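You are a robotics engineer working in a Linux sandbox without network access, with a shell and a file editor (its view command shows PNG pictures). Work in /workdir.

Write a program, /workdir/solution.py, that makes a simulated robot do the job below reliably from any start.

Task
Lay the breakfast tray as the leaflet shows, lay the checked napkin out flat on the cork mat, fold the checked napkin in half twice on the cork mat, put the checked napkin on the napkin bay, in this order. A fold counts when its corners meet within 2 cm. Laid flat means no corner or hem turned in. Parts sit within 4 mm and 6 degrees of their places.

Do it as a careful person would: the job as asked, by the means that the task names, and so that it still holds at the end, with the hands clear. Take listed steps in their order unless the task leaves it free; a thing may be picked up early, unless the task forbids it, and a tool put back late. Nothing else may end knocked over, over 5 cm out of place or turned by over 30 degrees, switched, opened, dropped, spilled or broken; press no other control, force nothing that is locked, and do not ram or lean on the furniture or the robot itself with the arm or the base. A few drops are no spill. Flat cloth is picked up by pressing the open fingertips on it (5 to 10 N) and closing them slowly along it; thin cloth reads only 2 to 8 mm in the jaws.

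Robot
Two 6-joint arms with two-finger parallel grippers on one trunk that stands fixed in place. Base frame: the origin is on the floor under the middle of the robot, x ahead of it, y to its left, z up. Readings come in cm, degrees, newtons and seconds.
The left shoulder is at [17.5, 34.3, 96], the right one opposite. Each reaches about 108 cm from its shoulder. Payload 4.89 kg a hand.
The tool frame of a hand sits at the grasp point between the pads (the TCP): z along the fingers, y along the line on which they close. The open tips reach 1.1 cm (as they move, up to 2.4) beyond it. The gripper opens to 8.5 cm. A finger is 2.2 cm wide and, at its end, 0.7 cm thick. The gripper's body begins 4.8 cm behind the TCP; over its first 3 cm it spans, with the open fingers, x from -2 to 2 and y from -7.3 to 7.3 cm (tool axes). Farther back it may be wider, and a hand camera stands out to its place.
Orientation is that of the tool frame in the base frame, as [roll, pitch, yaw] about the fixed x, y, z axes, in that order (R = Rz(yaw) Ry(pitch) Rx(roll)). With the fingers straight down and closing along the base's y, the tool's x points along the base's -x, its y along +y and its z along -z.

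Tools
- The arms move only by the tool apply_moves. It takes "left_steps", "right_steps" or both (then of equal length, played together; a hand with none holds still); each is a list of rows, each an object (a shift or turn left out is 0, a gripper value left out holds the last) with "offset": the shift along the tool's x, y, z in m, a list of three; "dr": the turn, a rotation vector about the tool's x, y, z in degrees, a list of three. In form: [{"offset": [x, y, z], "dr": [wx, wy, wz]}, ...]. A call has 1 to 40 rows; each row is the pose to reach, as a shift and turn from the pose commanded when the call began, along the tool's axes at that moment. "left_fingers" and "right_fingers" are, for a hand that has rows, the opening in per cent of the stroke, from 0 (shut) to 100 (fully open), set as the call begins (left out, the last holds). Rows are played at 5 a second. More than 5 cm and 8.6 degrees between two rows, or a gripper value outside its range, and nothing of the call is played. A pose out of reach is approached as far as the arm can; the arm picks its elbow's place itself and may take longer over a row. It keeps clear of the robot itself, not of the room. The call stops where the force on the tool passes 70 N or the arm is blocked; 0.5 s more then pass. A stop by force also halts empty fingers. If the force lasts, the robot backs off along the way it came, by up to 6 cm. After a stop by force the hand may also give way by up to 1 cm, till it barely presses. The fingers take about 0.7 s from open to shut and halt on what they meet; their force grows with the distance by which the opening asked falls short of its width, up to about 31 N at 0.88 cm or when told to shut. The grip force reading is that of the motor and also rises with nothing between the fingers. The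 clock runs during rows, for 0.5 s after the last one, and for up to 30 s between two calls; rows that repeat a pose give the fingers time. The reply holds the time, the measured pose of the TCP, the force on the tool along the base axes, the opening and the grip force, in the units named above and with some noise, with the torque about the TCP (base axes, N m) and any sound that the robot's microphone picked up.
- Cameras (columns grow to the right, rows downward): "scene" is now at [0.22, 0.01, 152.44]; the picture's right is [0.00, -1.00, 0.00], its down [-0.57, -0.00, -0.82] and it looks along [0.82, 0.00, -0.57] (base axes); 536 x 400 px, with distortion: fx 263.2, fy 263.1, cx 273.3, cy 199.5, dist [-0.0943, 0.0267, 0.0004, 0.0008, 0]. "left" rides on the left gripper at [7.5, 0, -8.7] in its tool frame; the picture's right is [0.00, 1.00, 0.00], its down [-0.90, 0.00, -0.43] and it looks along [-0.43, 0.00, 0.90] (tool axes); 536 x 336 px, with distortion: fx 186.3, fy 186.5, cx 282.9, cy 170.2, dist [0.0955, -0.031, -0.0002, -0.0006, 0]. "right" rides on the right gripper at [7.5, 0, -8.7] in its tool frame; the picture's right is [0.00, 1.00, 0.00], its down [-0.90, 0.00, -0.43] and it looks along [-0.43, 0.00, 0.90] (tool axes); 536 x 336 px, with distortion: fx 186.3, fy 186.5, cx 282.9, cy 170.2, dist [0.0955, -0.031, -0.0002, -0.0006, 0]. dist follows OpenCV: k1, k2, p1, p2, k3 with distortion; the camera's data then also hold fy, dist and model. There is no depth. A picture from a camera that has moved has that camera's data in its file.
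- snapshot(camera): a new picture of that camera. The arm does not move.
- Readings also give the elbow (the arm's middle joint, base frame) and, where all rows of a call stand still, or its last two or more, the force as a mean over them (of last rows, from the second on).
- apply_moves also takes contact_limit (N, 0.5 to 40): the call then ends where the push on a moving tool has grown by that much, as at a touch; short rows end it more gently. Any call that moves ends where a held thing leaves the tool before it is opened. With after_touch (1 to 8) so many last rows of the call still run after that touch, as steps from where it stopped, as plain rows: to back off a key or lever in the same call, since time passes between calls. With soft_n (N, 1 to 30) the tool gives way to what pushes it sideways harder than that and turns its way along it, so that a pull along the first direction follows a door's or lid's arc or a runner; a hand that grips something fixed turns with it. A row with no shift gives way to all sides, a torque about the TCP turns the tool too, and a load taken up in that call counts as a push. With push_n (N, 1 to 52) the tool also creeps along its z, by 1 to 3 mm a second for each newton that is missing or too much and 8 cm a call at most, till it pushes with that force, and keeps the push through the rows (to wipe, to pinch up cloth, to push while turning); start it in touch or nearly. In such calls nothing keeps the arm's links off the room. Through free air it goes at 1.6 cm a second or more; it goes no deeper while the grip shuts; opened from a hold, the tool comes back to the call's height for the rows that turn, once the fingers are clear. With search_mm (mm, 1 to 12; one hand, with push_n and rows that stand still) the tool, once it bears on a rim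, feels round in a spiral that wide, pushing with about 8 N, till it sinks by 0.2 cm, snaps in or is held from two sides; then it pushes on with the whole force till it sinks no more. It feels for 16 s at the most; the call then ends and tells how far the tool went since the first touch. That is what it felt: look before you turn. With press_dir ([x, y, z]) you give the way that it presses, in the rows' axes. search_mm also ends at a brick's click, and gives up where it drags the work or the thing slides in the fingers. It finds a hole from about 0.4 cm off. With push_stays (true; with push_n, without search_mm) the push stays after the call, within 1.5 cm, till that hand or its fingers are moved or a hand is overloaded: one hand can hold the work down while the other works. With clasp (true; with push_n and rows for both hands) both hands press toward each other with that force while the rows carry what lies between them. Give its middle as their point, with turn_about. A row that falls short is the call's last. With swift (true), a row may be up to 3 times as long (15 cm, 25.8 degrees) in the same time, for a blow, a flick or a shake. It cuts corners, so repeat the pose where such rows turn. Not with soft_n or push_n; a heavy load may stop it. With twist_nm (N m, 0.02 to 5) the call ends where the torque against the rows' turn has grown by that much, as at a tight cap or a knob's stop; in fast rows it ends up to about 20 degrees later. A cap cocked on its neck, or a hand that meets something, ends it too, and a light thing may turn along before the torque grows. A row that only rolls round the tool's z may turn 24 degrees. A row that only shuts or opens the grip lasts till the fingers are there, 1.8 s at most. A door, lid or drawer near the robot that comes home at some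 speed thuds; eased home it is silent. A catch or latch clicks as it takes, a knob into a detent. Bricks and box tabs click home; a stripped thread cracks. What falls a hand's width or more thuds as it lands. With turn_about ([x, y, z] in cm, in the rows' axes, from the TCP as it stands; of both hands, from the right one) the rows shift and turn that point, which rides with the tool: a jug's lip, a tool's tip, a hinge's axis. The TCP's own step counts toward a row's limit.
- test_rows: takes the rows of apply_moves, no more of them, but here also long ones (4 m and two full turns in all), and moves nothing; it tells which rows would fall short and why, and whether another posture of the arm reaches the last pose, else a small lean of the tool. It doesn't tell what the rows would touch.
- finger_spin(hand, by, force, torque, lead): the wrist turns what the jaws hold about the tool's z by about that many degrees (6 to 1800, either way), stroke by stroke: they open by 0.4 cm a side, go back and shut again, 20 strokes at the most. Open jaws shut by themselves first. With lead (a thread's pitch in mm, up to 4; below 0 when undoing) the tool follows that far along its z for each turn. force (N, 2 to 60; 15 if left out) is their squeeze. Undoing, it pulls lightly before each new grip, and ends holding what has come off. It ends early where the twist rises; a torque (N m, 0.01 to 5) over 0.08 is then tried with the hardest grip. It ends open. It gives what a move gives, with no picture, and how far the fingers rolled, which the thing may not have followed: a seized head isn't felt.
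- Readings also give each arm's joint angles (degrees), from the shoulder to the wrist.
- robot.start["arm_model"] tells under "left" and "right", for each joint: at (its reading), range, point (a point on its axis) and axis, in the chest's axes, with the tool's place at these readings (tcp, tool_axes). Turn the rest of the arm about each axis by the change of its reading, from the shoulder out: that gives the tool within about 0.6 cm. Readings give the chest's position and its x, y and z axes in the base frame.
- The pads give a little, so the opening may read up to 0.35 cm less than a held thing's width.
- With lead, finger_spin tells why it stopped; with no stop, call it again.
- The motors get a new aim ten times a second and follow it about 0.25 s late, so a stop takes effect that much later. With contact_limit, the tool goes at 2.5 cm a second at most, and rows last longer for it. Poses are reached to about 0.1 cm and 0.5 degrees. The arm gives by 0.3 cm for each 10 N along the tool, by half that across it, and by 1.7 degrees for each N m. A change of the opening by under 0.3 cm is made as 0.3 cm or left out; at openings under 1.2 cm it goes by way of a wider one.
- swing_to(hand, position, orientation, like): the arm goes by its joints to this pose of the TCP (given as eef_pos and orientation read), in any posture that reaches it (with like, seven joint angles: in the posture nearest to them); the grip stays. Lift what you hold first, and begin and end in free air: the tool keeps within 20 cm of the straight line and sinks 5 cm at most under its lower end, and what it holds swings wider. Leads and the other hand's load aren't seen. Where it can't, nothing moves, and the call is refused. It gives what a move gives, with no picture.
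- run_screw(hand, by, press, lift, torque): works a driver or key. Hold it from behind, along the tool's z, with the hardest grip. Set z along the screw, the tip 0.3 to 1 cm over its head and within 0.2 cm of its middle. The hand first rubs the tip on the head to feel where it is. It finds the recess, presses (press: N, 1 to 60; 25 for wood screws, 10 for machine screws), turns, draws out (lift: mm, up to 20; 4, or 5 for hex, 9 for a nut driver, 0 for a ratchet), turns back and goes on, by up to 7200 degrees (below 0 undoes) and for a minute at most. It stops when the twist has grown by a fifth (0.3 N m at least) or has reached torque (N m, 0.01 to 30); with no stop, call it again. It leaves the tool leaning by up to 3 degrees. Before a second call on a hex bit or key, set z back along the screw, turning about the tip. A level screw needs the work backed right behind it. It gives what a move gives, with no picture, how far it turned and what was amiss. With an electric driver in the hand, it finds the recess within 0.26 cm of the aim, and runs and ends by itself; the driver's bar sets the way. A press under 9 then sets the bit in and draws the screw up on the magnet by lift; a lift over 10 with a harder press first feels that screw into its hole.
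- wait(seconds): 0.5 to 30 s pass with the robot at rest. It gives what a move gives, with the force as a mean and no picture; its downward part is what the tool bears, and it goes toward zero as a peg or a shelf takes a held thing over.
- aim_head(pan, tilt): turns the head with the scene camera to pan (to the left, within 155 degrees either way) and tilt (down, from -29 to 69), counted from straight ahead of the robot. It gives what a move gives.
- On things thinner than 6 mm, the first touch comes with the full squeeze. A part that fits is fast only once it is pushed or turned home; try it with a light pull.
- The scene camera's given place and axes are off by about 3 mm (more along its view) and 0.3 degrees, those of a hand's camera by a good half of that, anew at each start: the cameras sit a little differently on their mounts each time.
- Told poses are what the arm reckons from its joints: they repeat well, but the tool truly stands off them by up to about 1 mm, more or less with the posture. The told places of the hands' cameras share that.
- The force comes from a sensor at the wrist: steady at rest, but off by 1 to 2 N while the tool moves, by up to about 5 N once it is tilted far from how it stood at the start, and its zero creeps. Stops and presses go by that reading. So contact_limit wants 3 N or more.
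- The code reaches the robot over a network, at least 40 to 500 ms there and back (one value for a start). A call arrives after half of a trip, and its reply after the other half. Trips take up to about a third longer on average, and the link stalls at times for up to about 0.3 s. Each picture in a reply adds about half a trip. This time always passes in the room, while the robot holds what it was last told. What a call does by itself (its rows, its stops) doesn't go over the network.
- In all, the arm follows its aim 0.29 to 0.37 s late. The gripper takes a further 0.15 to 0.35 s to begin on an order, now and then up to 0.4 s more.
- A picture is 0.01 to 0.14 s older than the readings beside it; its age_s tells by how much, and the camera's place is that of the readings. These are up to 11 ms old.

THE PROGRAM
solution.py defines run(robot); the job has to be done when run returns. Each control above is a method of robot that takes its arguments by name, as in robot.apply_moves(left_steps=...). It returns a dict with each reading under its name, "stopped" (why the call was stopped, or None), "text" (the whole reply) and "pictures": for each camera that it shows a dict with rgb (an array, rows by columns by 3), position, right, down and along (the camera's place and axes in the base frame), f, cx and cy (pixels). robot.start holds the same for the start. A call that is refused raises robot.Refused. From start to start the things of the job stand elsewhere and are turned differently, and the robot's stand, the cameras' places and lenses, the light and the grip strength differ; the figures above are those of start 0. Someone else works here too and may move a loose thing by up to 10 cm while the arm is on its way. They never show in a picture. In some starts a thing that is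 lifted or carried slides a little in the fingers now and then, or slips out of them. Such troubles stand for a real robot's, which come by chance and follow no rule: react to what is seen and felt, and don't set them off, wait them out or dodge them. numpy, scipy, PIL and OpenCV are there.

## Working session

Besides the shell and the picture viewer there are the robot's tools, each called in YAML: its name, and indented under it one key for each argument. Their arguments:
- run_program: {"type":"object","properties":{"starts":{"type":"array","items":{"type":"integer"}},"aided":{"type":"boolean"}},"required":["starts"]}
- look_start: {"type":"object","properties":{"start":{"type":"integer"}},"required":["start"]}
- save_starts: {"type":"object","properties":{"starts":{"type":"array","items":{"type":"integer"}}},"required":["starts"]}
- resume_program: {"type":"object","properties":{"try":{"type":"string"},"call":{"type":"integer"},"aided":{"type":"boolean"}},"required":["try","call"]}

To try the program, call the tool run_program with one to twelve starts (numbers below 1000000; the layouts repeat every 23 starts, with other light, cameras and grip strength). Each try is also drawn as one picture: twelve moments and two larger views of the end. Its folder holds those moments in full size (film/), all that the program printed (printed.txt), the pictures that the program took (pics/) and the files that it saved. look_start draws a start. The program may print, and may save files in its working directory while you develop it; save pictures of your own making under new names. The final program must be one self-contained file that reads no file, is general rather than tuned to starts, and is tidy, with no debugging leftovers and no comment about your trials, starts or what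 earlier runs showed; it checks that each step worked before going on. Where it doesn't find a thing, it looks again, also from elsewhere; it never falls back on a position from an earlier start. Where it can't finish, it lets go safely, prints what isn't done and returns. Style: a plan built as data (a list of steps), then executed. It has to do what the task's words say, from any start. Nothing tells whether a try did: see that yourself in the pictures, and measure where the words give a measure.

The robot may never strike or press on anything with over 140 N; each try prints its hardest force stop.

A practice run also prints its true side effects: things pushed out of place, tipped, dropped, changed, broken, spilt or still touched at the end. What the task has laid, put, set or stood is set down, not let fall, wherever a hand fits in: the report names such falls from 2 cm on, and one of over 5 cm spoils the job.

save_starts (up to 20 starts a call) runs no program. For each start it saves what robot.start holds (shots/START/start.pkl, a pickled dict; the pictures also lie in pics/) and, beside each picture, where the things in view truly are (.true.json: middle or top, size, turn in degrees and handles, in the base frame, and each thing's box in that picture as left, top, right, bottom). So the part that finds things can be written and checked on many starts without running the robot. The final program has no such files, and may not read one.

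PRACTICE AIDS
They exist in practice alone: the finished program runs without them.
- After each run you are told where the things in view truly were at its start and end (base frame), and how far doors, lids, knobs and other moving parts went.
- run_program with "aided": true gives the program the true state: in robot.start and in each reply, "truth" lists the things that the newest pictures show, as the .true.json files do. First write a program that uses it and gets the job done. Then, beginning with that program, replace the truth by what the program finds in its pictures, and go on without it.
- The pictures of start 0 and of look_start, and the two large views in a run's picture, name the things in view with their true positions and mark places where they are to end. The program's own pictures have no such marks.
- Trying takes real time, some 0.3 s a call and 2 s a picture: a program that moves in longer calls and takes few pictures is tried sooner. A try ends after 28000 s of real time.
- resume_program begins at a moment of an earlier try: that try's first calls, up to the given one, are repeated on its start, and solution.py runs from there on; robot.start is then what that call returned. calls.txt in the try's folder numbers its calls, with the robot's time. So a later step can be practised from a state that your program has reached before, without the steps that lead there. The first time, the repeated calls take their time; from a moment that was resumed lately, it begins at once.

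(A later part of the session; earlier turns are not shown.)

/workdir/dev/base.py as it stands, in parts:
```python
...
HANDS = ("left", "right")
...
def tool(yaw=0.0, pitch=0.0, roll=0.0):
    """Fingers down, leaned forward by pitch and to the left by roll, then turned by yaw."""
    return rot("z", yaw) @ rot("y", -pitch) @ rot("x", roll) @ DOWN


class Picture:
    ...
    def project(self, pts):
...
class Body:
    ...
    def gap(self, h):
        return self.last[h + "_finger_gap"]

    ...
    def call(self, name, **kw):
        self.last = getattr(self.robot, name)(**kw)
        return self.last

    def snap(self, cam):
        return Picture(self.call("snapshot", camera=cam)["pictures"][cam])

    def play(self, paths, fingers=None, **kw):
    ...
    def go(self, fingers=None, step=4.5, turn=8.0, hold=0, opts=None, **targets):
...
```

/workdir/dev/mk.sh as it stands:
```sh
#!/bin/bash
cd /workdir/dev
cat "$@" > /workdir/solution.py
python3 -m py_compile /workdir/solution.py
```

run_program:
  starts: [0]
  aided: true

```text
start 0: the program ran to its end; ended at 20 s after 16 calls; force stops 0; side effects: none; picture: runs/004_start0/film.png
truly, at the start (base frame, cm): juice glass middle [98.5, 51.9, 78.2], turned -1.0 degrees; salt shaker middle [93.3, 45.5, 77.6], turned -1.0 degrees; marmalade pot middle [88.0, 52.3, 76.6], turned -1.0 degrees; egg cup middle [79.9, 51.8, 76.3], turned 94.0 degrees; marmalade pot lid middle [84.5, 45.3, 75.9], turned 177.0 degrees; boiled egg middle [70.9, 47.0, 77.5], turned -1.0 degrees; checked napkin middle [82.2, -10.0, 76.2], its own corners [[75.4, -9.8, 74.1], [85.2, -18.0, 74.3], [80.0, -14.5, 78.3], [72.6, -2.9, 74.1]], 19% lying open; cork mat top [85.0, -7.0, 74.0], turned -90.0 degrees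; napkin bay top [76.6, 27.5, 74.6], turned -90.0 degrees
truly, at the end (base frame, cm): juice glass middle [98.5, 51.9, 78.2], turned -1.0 degrees; salt shaker middle [93.3, 45.5, 77.6], turned -1.0 degrees; marmalade pot middle [88.0, 52.3, 76.6], turned -1.0 degrees; egg cup middle [79.9, 51.8, 76.3], turned 94.0 degrees; marmalade pot lid middle [84.5, 45.3, 75.9], turned 177.0 degrees; boiled egg middle [70.9, 47.0, 77.5], turned -1.0 degrees; checked napkin middle [82.2, -10.0, 76.2], its own corners [[75.4, -9.8, 74.1], [85.2, -18.0, 74.3], [80.0, -14.5, 78.3], [72.6, -2.9, 74.1]], 19% lying open; napkin bay top [76.6, 27.5, 74.6], turned -90.0 degrees; crockery tray middle [84.9, 49.7, 75.0], turned -91.0 degrees; breakfast tray middle [85.0, 27.5, 74.9], turned -90.0 degrees
0, 13.7, 56.9, 84.9, 11.4]
right_elbow: [44.2, -32.8, 112.19]
left joints allow a turn about the tool's z of: [180.0, -170.0]
chest position: [-0.0, -0.0, 96.01]
chest axes: [[1.0, -0.0001, 0.0], [0.0001, 1.0, 0.0], [0.0, 0.0, 1.0]]
head pan, tilt: [0.0, 34.7]
t: 14.6
left_eef_pos: [100.09, 21.89, 84.06]
left_orientation: [179.9, 40.0, -179.9]
left_ft_force: [-0.3, 0.6, -0.4]
left_moment: [-0.06, 0.0, -0.02]
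left_finger_gap: 8.52
left_grip_force: 0.1
left_joint angles: [4.9, 63.3, 0.0, 55.6, 158.8, 93.2, 3.8]
left_elbow: [43.8, 38.08, 115.09]
right_eef_pos: [77.96, -9.99, 91.99]
right_orientation: [-179.9, -24.9, -179.9]
right_ft_force: [-0.1, -1.7, 0.4]
right_moment: [0.21, -0.02, -0.12]
right_finger_gap: 8.52
right_grip_force: 0.0
right_joint angles: [12.6, 67.8, 0.0, 13.5, 56.8, 84.9, 11.4]
right_elbow: [44.2, -32.7, 112.11]
left joints allow a turn about the tool's z of: [170.0, -170.0]
chest position: [-0.0, -0.0, 96.01]
chest axes: [[1.0, 0.0, 0.0], [0.0, 1.0, 0.0], [0.0, 0.0, 1.0]]
head pan, tilt: [0.0, 34.7]
taken [{'name': 'juice glass', 'centre': [98.5, 51.9, 78.2], 'size': [5.6, 5.5, 7.5], 'yaw': -1.0, 'tilt': 0, 'foot_top_z': [74.4, 81.9]}, {'name': 'salt shaker', 'centre': [93.3, 45.5, 77.6], 'size': [3.0, 3.0, 6.5], 'yaw': -1.0, 'tilt': 0, 'foot_top_z': [74.4, 80.9]}, {'name': 'marmalade pot', 'centre': [88.0, 52.3, 76.6], 'size': [4.8, 4.8, 4.4], 'yaw': -1.0, 'tilt': 0, 'foot_top_z': [74.4, 78.8]}, {'name': 'egg cup', 'centre': [79.9, 51.8, 76.3], 'size': [4.7, 4.7, 3.8], 'yaw': 94.0, 'tilt': 0, 'foot_top_z': [74.4, 78.2]}, {'name': 'marmalade pot lid', 'centre': [84.5, 45.3, 75.9], 'size': [4.9, 4.9, 2.9], 'yaw': 177.0, 'tilt': 3, 'foot_top_z': [74.4, 77.5]}, {'name': 'boiled egg', 'centre': [70.9, 47.0, 77.5], 'size': [4.3, 4.3, 5.6], 'yaw': -1.0, 'tilt': 0, 'foot_top_z': [74.7, 80.3]}, {'name': 'checked napkin', 'centre': [82.2, -10.0, 76.2], 'corners': [[82.6, 1.3, 74.9], [72.6, -2.9, 74.1], [78.9, -16.9, 74.8], [88.4, -14.8, 74.4]], 'top_z': 80.0, 'own_corners': [[75.4, -9.8, 74.1], [85.2, -18.0, 74.3], [80.0, -14.5, 78.3], [72.6, -2.9, 74.1]], 'lies_open': 0.19}, {'name': 'napkin bay', 'top': [76.6, 27.5, 74.6], 'size': [19.6, 19.6], 'yaw': -90.0}, {'name':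 'crockery tray', 'centre': [84.9, 49.7, 75.0], 'size': [14.0, 36.0, 2.0], 'yaw': -91.0, 'tilt': 0, 'foot_top_z': [74.0, 76.0]}, {'name': 'breakfast tray', 'centre': [85.0, 27.5, 74.9], 'size': [21.0, 38.0, 1.8], 'yaw': -90.0, 'tilt': 0, 'foot_top_z': [74.0, 75.8]}]
29.4107723236084
```

```bash
cd /workdir/runs/004_start0; ls . pics film; cat calls.txt; head -30 printed.txt | cut -c1-600
```

```text
.:
calls.txt
film
film.png
pics
printed.txt
solution.py

film:
00_0s.png
01_0s.png
02_5s.png
03_5s.png
04_5s.png
05_12s.png
06_12s.png
07_17s.png
08_17s.png
09_17s.png
10_20s.png
11_20s.png

pics:
000_left.json
000_left.png
000_right.json
000_right.png
000_scene.json
000_scene.png
002_left.json
002_left.png
003_right.json
003_right.png
004_scene.json
004_scene.png
006_left.json
006_left.png
007_right.json
007_right.png
009_left.json
009_left.png
012_left.json
012_left.png
014_left.json
014_left.png
018_left.json
018_left.png
1 3.8 s apply_moves
2 4.0 s snapshot
3 4.4 s snapshot
4 4.7 s snapshot
5 6.6 s apply_moves
6 6.8 s snapshot
7 7.2 s snapshot
8 9.4 s apply_moves
9 9.6 s snapshot
10 12.2 s apply_moves
11 12.4 s snapshot
12 14.6 s apply_moves
13 14.8 s snapshot
14 17.5 s apply_moves
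15 19.7 s apply_moves
16 19.9 s snapshot
t: 3.8
left_eef_pos: [79.92, 45.06, 100.06]
left_orientation: [180.0, 0.0, 180.0]
left_ft_force: [0.2, 0.2, -0.2]
left_moment: [-0.01, 0.01, 0.0]
left_finger_gap: 8.52
left_grip_force: 0.0
left_joint angles: [-12.8, 34.6, 0.0, 65.3, 99.9, 90.0, -12.8]
left_elbow: [29.69, 46.7, 130.98]
right_eef_pos: [79.99, -9.98, 99.95]
right_orientation: [-180.0, 0.0, -180.0]
right_ft_force: [-0.5, -0.2, 0.5]
right_moment: [0.03, -0.07, -0.01]
right_finger_gap: 8.52
right_grip_force: 0.1
right_joint angles: [13.8, 45.5, 0.0, 46.8, 92.3, 90.0, 13.8]
right_elbow: [35.32, -34.11, 125.79]
left joints allow a turn about the tool's z of: [160.0, -180.0]
right joints allow a turn about the tool's z of: [160.0, -180.0]
chest position: [-0.0, -0.0, 96.01]
chest axes: [[1.0, 0.0, 0.0], [0.0, 1.0, 0.0], [0.0, 0.0, 1.0]]
head pan, tilt: [0.0, 34.7] ['stopped', 'text', 't', 'left_eef_pos', 'left_orientation', 'left_ft_force', 'left_moment', 'left_finger_gap', 'left_grip_force', 'left_joint angles', 'left_elbow', 'right_eef_pos', 'right_orientation', 'right_ft_force', 'right_moment', 'right_finger_gap', 'right_grip_force', 'right_joint angles', 'right_elbow', "left joints allow a turn about the tool's z of", "right joints allow a turn about the tool's z of", 'chest position', 'chest axes', 'head pan, tilt', 'truth', 'pictures'] [] 3.4263648986816406
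6.500450134277344
t: 12.2
left_eef_pos: [96.98, 21.98, 90.14]
left_orientation: [179.8, 30.1, 180.0]
left_ft_force: [-0.3, 0.8, -0.1]
left_moment: [-0.09, 0.01, -0.07]
left_finger_gap: 8.52
left_grip_force: 0.1
```

View /workdir/runs/004_start0/film.png

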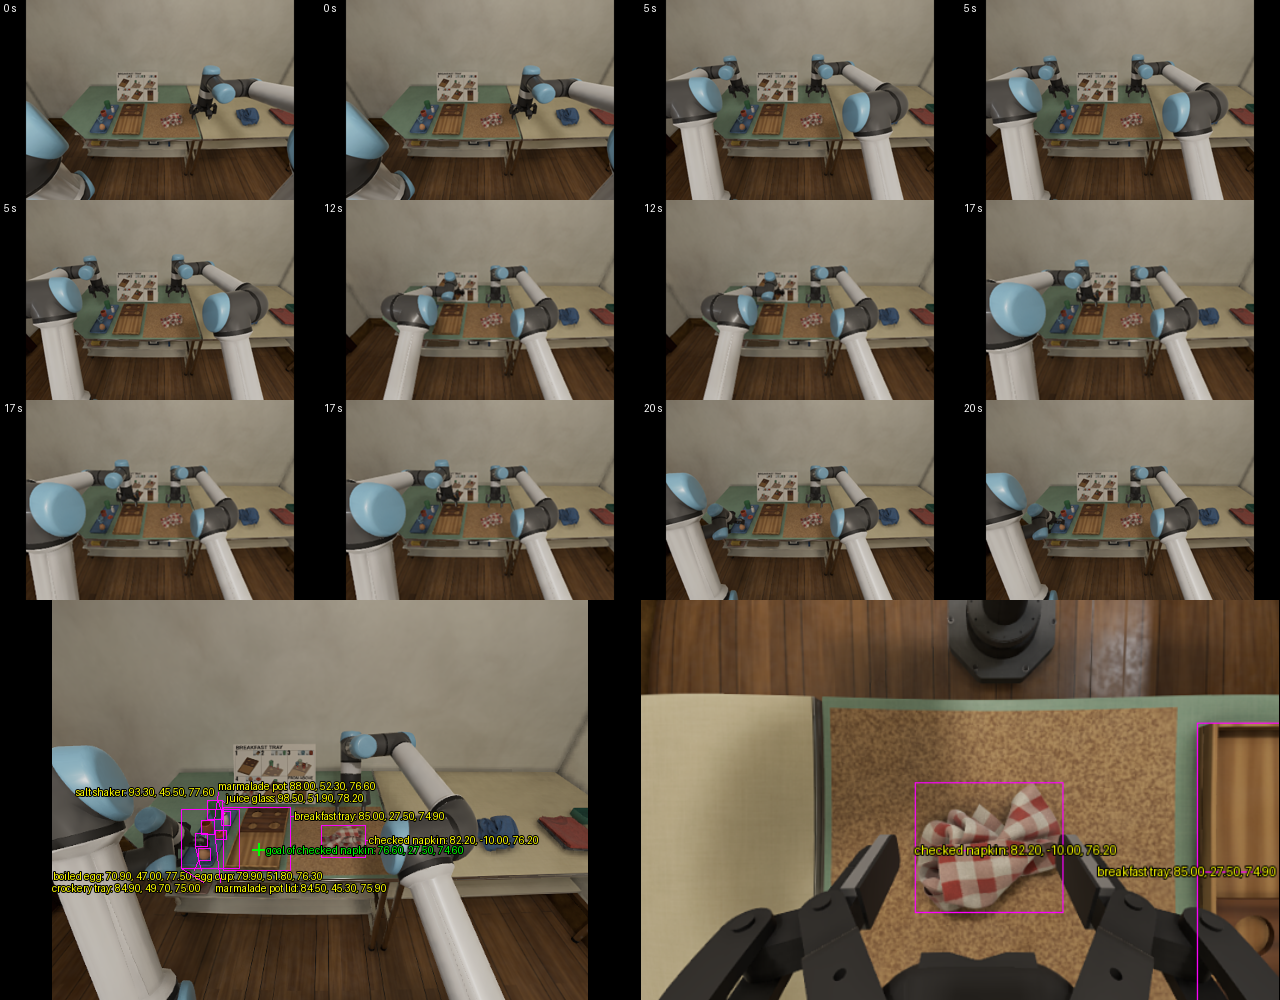

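```bash
cd /workdir; cat > dev/sheet.py <<'EOF'
#!/usr/bin/env python3
"""sheet.py out cols scale [flip] files..."""
import sys,cv2,numpy as np,os
out,cols,sc=sys.argv[1],int(sys.argv[2]),float(sys.argv[3]); fs=sys.argv[4:]
flip=fs[0]=='flip'
if flip: fs=fs[1:]
ims=[]
for f in fs:
    im=cv2.imread(f)
    if flip and 'scene' not in f: im=im[::-1,::-1].copy()
    im=cv2.resize(im,None,fx=sc,fy=sc,interpolation=cv2.INTER_CUBIC if sc>1 else cv2.INTER_AREA)
    p=f.split('/'); lab=(p[-3].split('_')[-1].replace('start','s')+' ' if len(p)>2 and p[-2] in('pics','film') else (p[-2].split('_')[-1].replace('start','s')+' ' if len(p)>1 else ''))+p[-1][:-4]
    cv2.putText(im,lab,(3,13),0,0.45,(0,0,0),3);cv2.putText(im,lab,(3,13),0,0.45,(0,255,255),1)
    ims.append(im)
H=max(i.shape[0] for i in ims);W=max(i.shape[1] for i in ims)
ims=[cv2.copyMakeBorder(i,0,H-i.shape[0],0,W-i.shape[1],0) for i in ims]
while len(ims)%cols: ims.append(np.zeros_like(ims[0]))
cv2.imwrite(out,np.vstack([np.hstack(ims[k:k+cols]) for k in range(0,len(ims),cols)]))
EOF
chmod +x dev/sheet.py; P=runs/004_start0/pics; dev/sheet.py tmp/a.png 2 1.5 flip $P/002_left.png $P/006_left.png $P/009_left.png $P/018_left.png;  dev/sheet.py tmp/b.png 1 3 flip $P/014_left.png
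```

```text
(no output)
```

View /workdir/tmp/a.png

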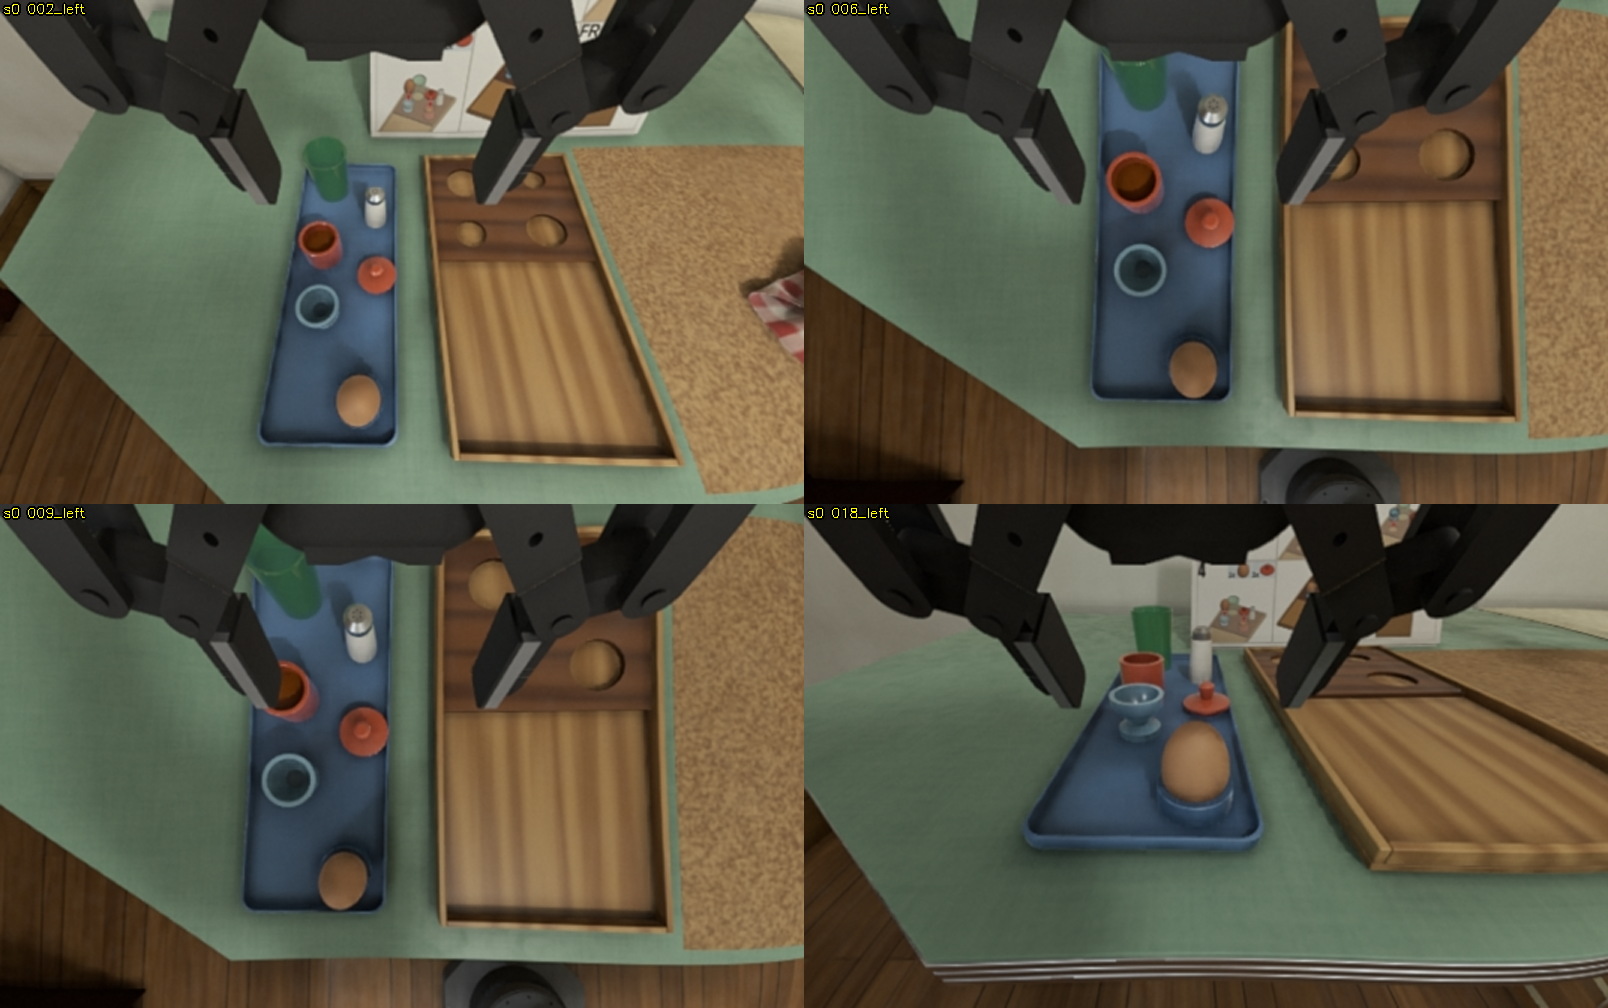

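View /workdir/tmp/b.png

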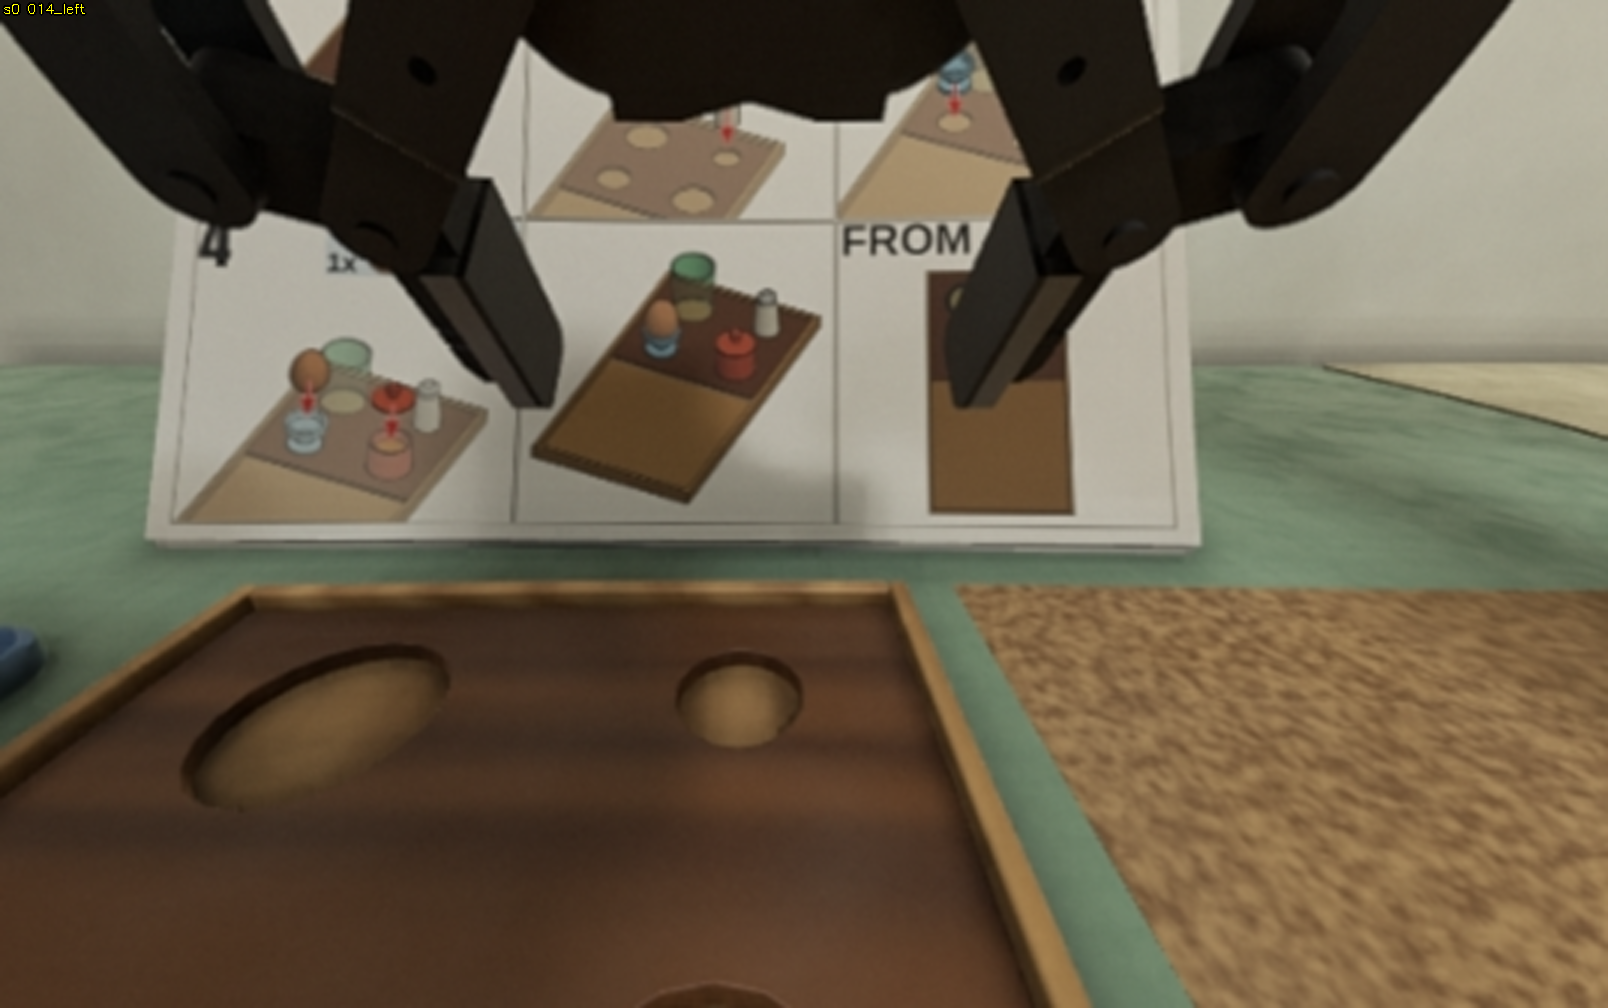

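```bash
cd /workdir; cat > dev/ut.py <<'EOF'
import sys,json,pickle,glob,os
sys.path.insert(0,'/workdir/dev')
from base import *
def load(f):
    f=f[:-4] if f.endswith('.png') else f
    d=json.load(open(f+'.json')); d['rgb']=cv2.imread(f+'.png')[:,:,::-1].copy()
    return Picture(d)
def truth(s):
    T={}
    for c in ['scene','left','right']:
        for t in json.load(open(f'/workdir/shots/{s%23}/pics/000_{c}.true.json'))['things']: T[t['name']]=t
    return T
def ortho(p,x0,x1,y0,y1,z,res):
    xs=np.arange(x1,x0,-res);ys=np.arange(y1,y0,-res)
    X,Y=np.meshgrid(xs,ys,indexing='ij')
    px=p.project(np.stack([X,Y,np.full_like(X,z)],-1)).astype(np.float32)
    return cv2.remap(p.rgb,px[...,0],px[...,1],cv2.INTER_CUBIC)
def save(f,im): cv2.imwrite(f,im[:,:,::-1] if im.ndim==3 else im)
def grid(ims,cols):
    H=max(i.shape[0] for i in ims);W=max(i.shape[1] for i in ims)
    ims=[cv2.copyMakeBorder(i,0,H-i.shape[0],0,W-i.shape[1],0) for i in ims]
    while len(ims)%cols: ims.append(np.zeros_like(ims[0]))
    return np.vstack([np.hstack(ims[k:k+cols]) for k in range(0,len(ims),cols)])
def label(im,t):
    im=np.ascontiguousarray(im)
    cv2.putText(im,str(t),(3,14),0,0.5,(0,0,0),3);cv2.putText(im,str(t),(3,14),0,0.5,(255,255,0),1);return im
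EOF
cd dev; python3 -c "
from ut import *
ims=[];ims2=[]
for s in range(23):
    d=pickle.load(open(f'/workdir/shots/{s}/start.pkl','rb')); p=Picture(d['pictures']['scene']); T=truth(s)
    b=np.array(T['napkin bay']['top'])
    c=p.project((b+[32,-12,0])[None])[0].astype(int)
    ims.append(label(cv2.resize(p.rgb[c[1]-65:c[1]+35,c[0]-55:c[0]+55],None,fx=2.4,fy=2.4,interpolation=cv2.INTER_CUBIC),s))
save('../tmp/a.png',grid(ims,6))
"
```

```text
(no output)
```

View /workdir/tmp/a.png

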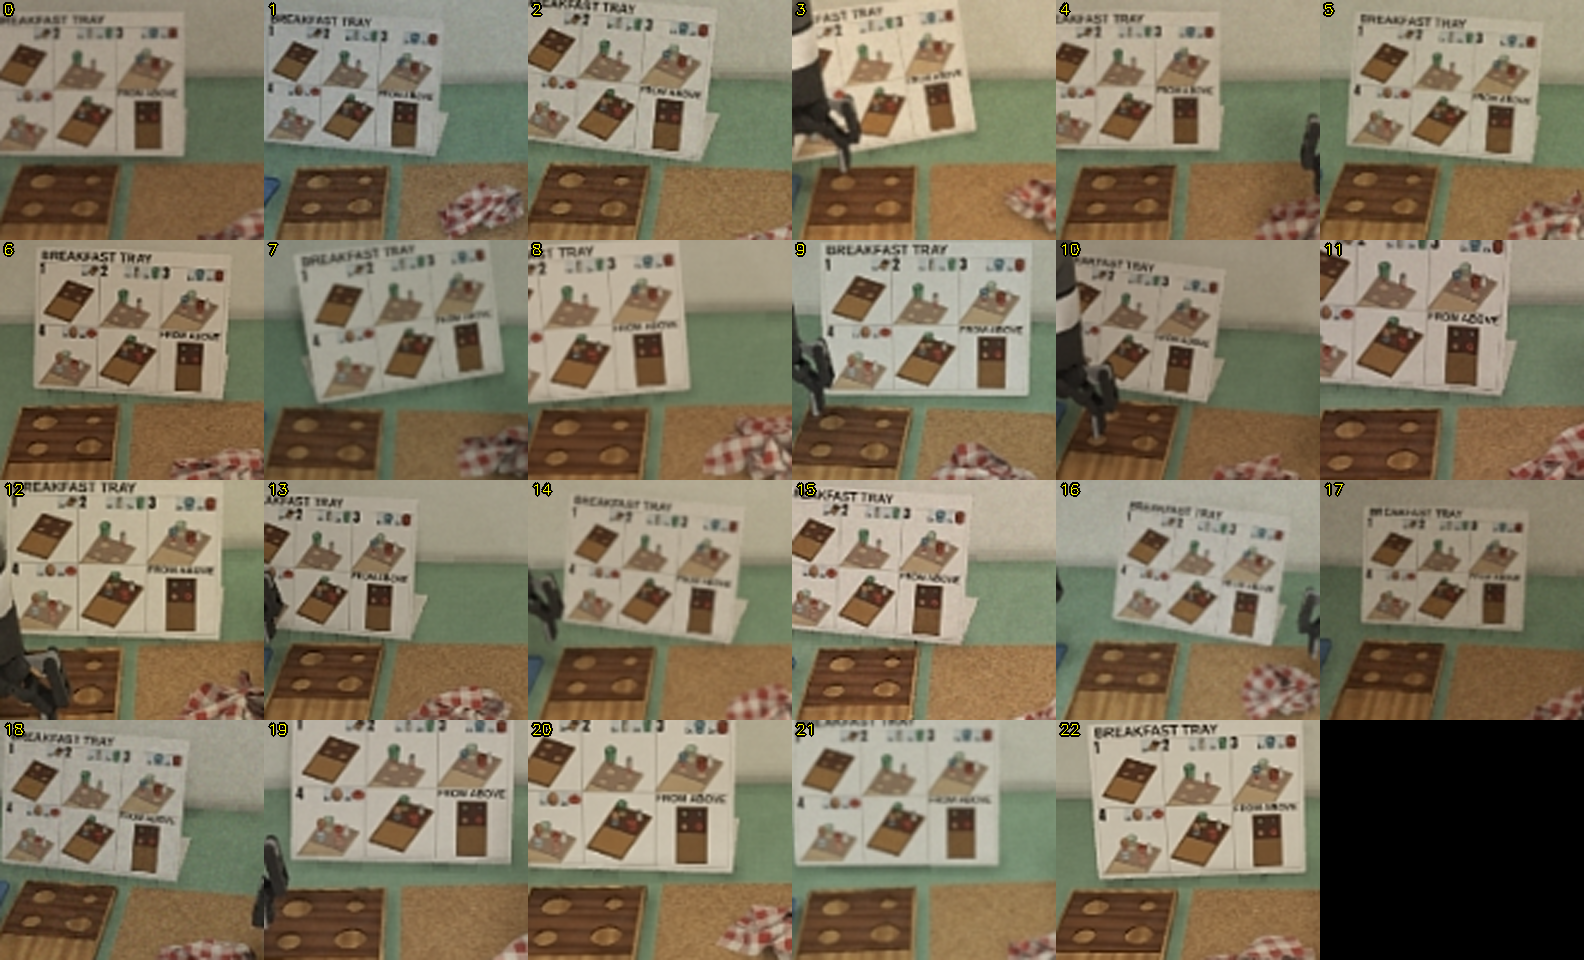

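```bash
cd /workdir/dev; cat > ex.py <<'EOF'

import time
def nap(b):
    for t in b.last.get('truth') or []:
        if t['name']=='checked napkin': return t
def rep(b,tag,hs=HANDS):
    n=nap(b)
    s=' | '.join(f"{h[0]} p{b.last[h+'_eef_pos']} F{b.last[h+'_ft_force']} g{b.gap(h)}/{b.last[h+'_grip_force']}" for h in hs)
    print(f"[{b.last['t']}] {tag}: {s} stop={b.last['stopped']}", (n['own_corners'],n['lies_open']) if n else '')
def still(b,h,n=3,**kw):
    f=kw.pop('fingers',None)
    return b.play({h:[b.aim[h]]*n},{h:f} if f is not None else None,**kw)
EOF
cat > e2.py <<'EOF'

def run(robot):
    b = Body(robot); t=time.time()
    b.go(left=([60,30,100],tool(0,0)), right=([84,-10,86],tool(0,-5)))
    b.snap('right'); rep(b,'look',['right'])
    n=nap(b); c=np.array(n['own_corners'][1]); m=np.array(n['centre'])
    d=(m-c)[:2]; d/=np.linalg.norm(d)
    p=np.r_[c[:2]+1.5*d,79]
    R=tool(0,10)
    b.go(right=(p,R),fingers={'right':4})
    b.snap('right')
    b.go(right=(p-[0,0,5],R),opts=dict(contact_limit=5)); rep(b,'touch',['right'])
    still(b,'right',4,push_n=7); rep(b,'push',['right'])
    b.snap('right')
    still(b,'right',6,push_n=7,fingers=0); rep(b,'shut',['right'])
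    b.snap('right')
    b.go(right=(b.aim['right'][0]+[0,0,6],R)); rep(b,'lift',['right'])
    b.snap('right'); print(time.time()-t)
    b.go(right=([80,-12,125],tool(0,10)),left=([70,25,100],tool(-70,60)),hold=3); b.snap('scene'); b.snap('left'); b.snap('right'); rep(b,'hang'); print(time.time()-t)
    b.go(right=([80,-12,125],tool(60,10)),hold=3); b.snap('scene'); b.snap('left'); rep(b,'hang')
    b.go(right=([80,-12,125],tool(-60,10)),hold=3); b.snap('scene'); b.snap('left'); rep(b,'hang')
    b.go(right=([80,-12,125],tool(0,10)),left=([60,30,100],tool(0,0)))
    b.go(right=[([85,5,118],tool(0,10)),([75,-28,78],tool(0,10))],step=3,hold=2); b.snap('scene'); rep(b,'laid')
    still(b,'right',4,fingers=8.5)
    b.go(right=([80,-10,100],tool(0,-10)));b.snap('right'); rep(b,'end'); print(time.time()-t)
EOF
./mk.sh base.py ex.py e2.py
```

```text
(no output)
```

run_program:
  starts: [0]
  aided: true

```text
start 0: the program crashed; ended at 4 s after 2 calls; force stops 0; side effects: none; picture: runs/005_start0/film.png
truly, at the start (base frame, cm): juice glass middle [98.5, 51.9, 78.2], turned -1.0 degrees; salt shaker middle [93.3, 45.5, 77.6], turned -1.0 degrees; marmalade pot middle [88.0, 52.3, 76.6], turned -1.0 degrees; egg cup middle [79.9, 51.8, 76.3], turned 94.0 degrees; marmalade pot lid middle [84.5, 45.3, 75.9], turned 177.0 degrees; boiled egg middle [70.9, 47.0, 77.5], turned -1.0 degrees; checked napkin middle [82.2, -10.0, 76.2], its own corners [[75.4, -9.8, 74.1], [85.2, -18.0, 74.3], [80.0, -14.5, 78.3], [72.6, -2.9, 74.1]], 19% lying open; cork mat top [85.0, -7.0, 74.0], turned -90.0 degrees; napkin bay top [76.6, 27.5, 74.6], turned -90.0 degrees
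truly, at the end (base frame, cm): salt shaker middle [93.3, 45.5, 77.6], turned -1.0 degrees; marmalade pot middle [88.0, 52.3, 76.6], turned -1.0 degrees; egg cup middle [79.9, 51.8, 76.3], turned 94.0 degrees; marmalade pot lid middle [84.5, 45.3, 75.9], turned 177.0 degrees; boiled egg middle [70.9, 47.0, 77.5], turned -1.0 degrees; checked napkin middle [82.2, -10.0, 76.2], its own corners [[75.4, -9.8, 74.1], [85.2, -18.0, 74.3], [80.0, -14.5, 78.3], [72.6, -2.9, 74.1]], 19% lying open; cork mat top [85.0, -7.0, 74.0], turned -90.0 degrees; napkin bay top [76.6, 27.5, 74.6], turned -90.0 degrees; breakfast tray middle [85.0, 27.5, 74.9], turned -90.0 degrees; crockery tray middle [84.9, 49.7, 75.0], turned -91.0 degrees
Traceback (most recent call last):
  File "solution.py", line 135, in run
    b.snap('right'); rep(b,'look',['right'])
                     ~~~^^^^^^^^^^^^^^^^^^^^
  File "solution.py", line 126, in rep
    s=' | '.join(f"{h[0]} p{b.last[h+'_eef_pos']} F{b.last[h+'_ft_force']} g{b.gap(h)}/{b.last[h+'_grip_force']}" for h in hs)
  File "solution.py", line 126, in <genexpr>
    s=' | '.join(f"{h[0]} p{b.last[h+'_eef_pos']} F{b.last[h+'_ft_force']} g{b.gap(h)}/{b.last[h+'_grip_force']}" for h in hs)
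                            ~~~~~~^^^^^^^^^^^^^^
KeyError: 'right_eef_pos'
```

```bash
cd /workdir/dev; python3 - <<'EOF'
s=open('base.py').read()
s=s.replace("self.last = getattr(self.robot, name)(**kw)\n","self.last = {**self.last, **getattr(self.robot, name)(**kw)}\n")
open('base.py','w').write(s)
EOF
./mk.sh base.py ex.py e2.py
```

```text
(no output)
```

run_program:
  starts: [0]
  aided: true

```text
start 0: the program ran to its end; ended at 36 s after 27 calls; force stops 0; side effects: none; picture: runs/006_start0/film.png
truly, at the start (base frame, cm): juice glass middle [98.5, 51.9, 78.2], turned -1.0 degrees; salt shaker middle [93.3, 45.5, 77.6], turned -1.0 degrees; marmalade pot middle [88.0, 52.3, 76.6], turned -1.0 degrees; egg cup middle [79.9, 51.8, 76.3], turned 94.0 degrees; marmalade pot lid middle [84.5, 45.3, 75.9], turned 177.0 degrees; boiled egg middle [70.9, 47.0, 77.5], turned -1.0 degrees; checked napkin middle [82.2, -10.0, 76.2], its own corners [[75.4, -9.8, 74.1], [85.2, -18.0, 74.3], [80.0, -14.5, 78.3], [72.6, -2.9, 74.1]], 19% lying open; cork mat top [85.0, -7.0, 74.0], turned -90.0 degrees; napkin bay top [76.6, 27.5, 74.6], turned -90.0 degrees
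truly, at the end (base frame, cm): juice glass middle [98.5, 51.9, 78.2], turned -1.0 degrees; salt shaker middle [93.3, 45.5, 77.6], turned -1.0 degrees; marmalade pot middle [88.0, 52.3, 76.6], turned -1.0 degrees; egg cup middle [79.9, 51.8, 76.3], turned 94.0 degrees; marmalade pot lid middle [84.5, 45.3, 75.9], turned 177.0 degrees; boiled egg middle [70.9, 47.0, 77.5], turned -1.0 degrees; checked napkin middle [78.4, -14.6, 75.2], its own corners [[83.3, -7.2, 74.7], [78.6, -23.7, 74.1], [69.9, -30.5, 73.6], [82.9, -11.8, 74.1]], 33% lying open; cork mat top [85.0, -7.0, 74.0], turned -90.0 degrees; napkin bay top [76.6, 27.5, 74.6], turned -90.0 degrees; breakfast tray middle [85.0, 27.5, 74.9], turned -90.0 degrees; crockery tray middle [84.9, 49.7, 75.0], turned -91.0 degrees
[3.6] look: r p[83.98, -10.0, 86.09] F[-0.7, -0.6, 0.1] g8.52/0.1 stop=None ([[75.4, -9.8, 74.1], [85.2, -18.0, 74.3], [80.0, -14.5, 78.3], [72.6, -2.9, 74.1]], 0.19)
[9.1] touch: r p[84.75, -16.5, 77.02] F[0.2, 1.0, 2.1] g4.0/0.3 stop=stopped in row 2 (right hand): the force on the tool changed by as much as was asked; the commanded pose now lies on the row's line, as far along as the tool got ([[75.4, -9.5, 74.1], [85.2, -18.1, 74.1], [80.3, -16.9, 75.6], [73.5, -3.6, 74.1]], 0.19)
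[10.8] push: r p[84.76, -16.59, 76.92] F[0.1, 1.1, 6.1] g4.05/1.0 stop=None ([[75.4, -9.5, 74.1], [85.2, -18.1, 74.1], [80.4, -17.0, 75.6], [73.5, -3.6, 74.1]], 0.19)
[13.7] shut: r p[84.83, -16.5, 76.95] F[0.1, 1.6, 7.8] g0.15/31.2 stop=None ([[75.4, -9.4, 74.1], [85.3, -19.1, 74.0], [81.2, -16.5, 77.0], [74.0, -3.8, 74.1]], 0.19)
[15.3] lift: r p[84.79, -16.57, 82.56] F[0.4, 1.4, -0.8] g0.15/30.8 stop=None ([[75.4, -9.4, 74.1], [85.2, -19.1, 74.1], [80.3, -16.0, 81.3], [74.0, -3.8, 74.1]], 0.2)
49.009238719940186
[19.7] hang: l p[69.91, 24.99, 100.03] F[0.6, -1.1, 1.5] g8.52/0.1 | r p[80.0, -12.05, 123.51] F[-0.1, 1.0, -0.6] g0.15/30.7 stop=None ([[86.8, -14.4, 81.9], [74.7, -12.7, 97.9], [76.2, -10.4, 121.2], [82.9, -13.8, 90.8]], 0.13)
66.58647918701172
[22.7] hang: l p[69.91, 24.97, 100.03] F[0.6, -1.1, 1.5] g8.52/0.1 | r p[79.86, -12.08, 124.22] F[0.3, 0.9, -0.3] g0.15/31.2 stop=None ([[87.2, -10.2, 82.6], [75.7, -15.0, 98.5], [75.7, -13.2, 121.8], [83.6, -11.9, 91.5]], 0.13)
[25.4] hang: l p[69.91, 24.97, 100.03] F[0.7, -1.2, 1.3] g8.52/0.1 | r p[79.71, -12.12, 124.11] F[0.4, 0.8, -0.5] g0.15/30.8 stop=None ([[87.1, -12.7, 82.5], [74.6, -12.8, 98.4], [75.8, -10.4, 121.5], [83.4, -13.4, 91.4]], 0.13)
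[30.6] laid: l p[59.92, 29.97, 99.99] F[0.2, -0.4, 0.1] g8.52/0.1 | r p[79.77, -11.33, 123.67] F[0.3, 0.7, 0.1] g0.15/31.1 stop=None ([[85.7, -6.9, 82.1], [76.1, -15.0, 98.1], [76.2, -13.7, 121.2], [83.1, -9.9, 90.9]], 0.13)
[35.9] end: l p[59.92, 29.95, 100.0] F[0.5, -0.6, -0.2] g8.52/0.1 | r p[80.04, -10.04, 100.05] F[-0.2, -0.6, 0.1] g8.52/0.0 stop=None ([[83.3, -7.2, 74.7], [78.6, -23.7, 74.1], [69.9, -30.5, 73.6], [82.9, -11.8, 74.1]], 0.33)
105.13695859909058
```

```bash
cd /workdir; P=runs/006_start0/pics; ls $P | grep png | tr '\n' ' '; dev/sheet.py tmp/a.png 3 1 flip $(ls $P/*.png | tail -n +4 | head -12)
```

```text
000_left.png 000_right.png 000_scene.png 002_right.png 005_right.png 008_right.png 011_right.png 013_right.png 016_scene.png 017_left.png 018_right.png 020_scene.png 021_left.png 023_scene.png 024_left.png 027_scene.png 031_right.png 
```

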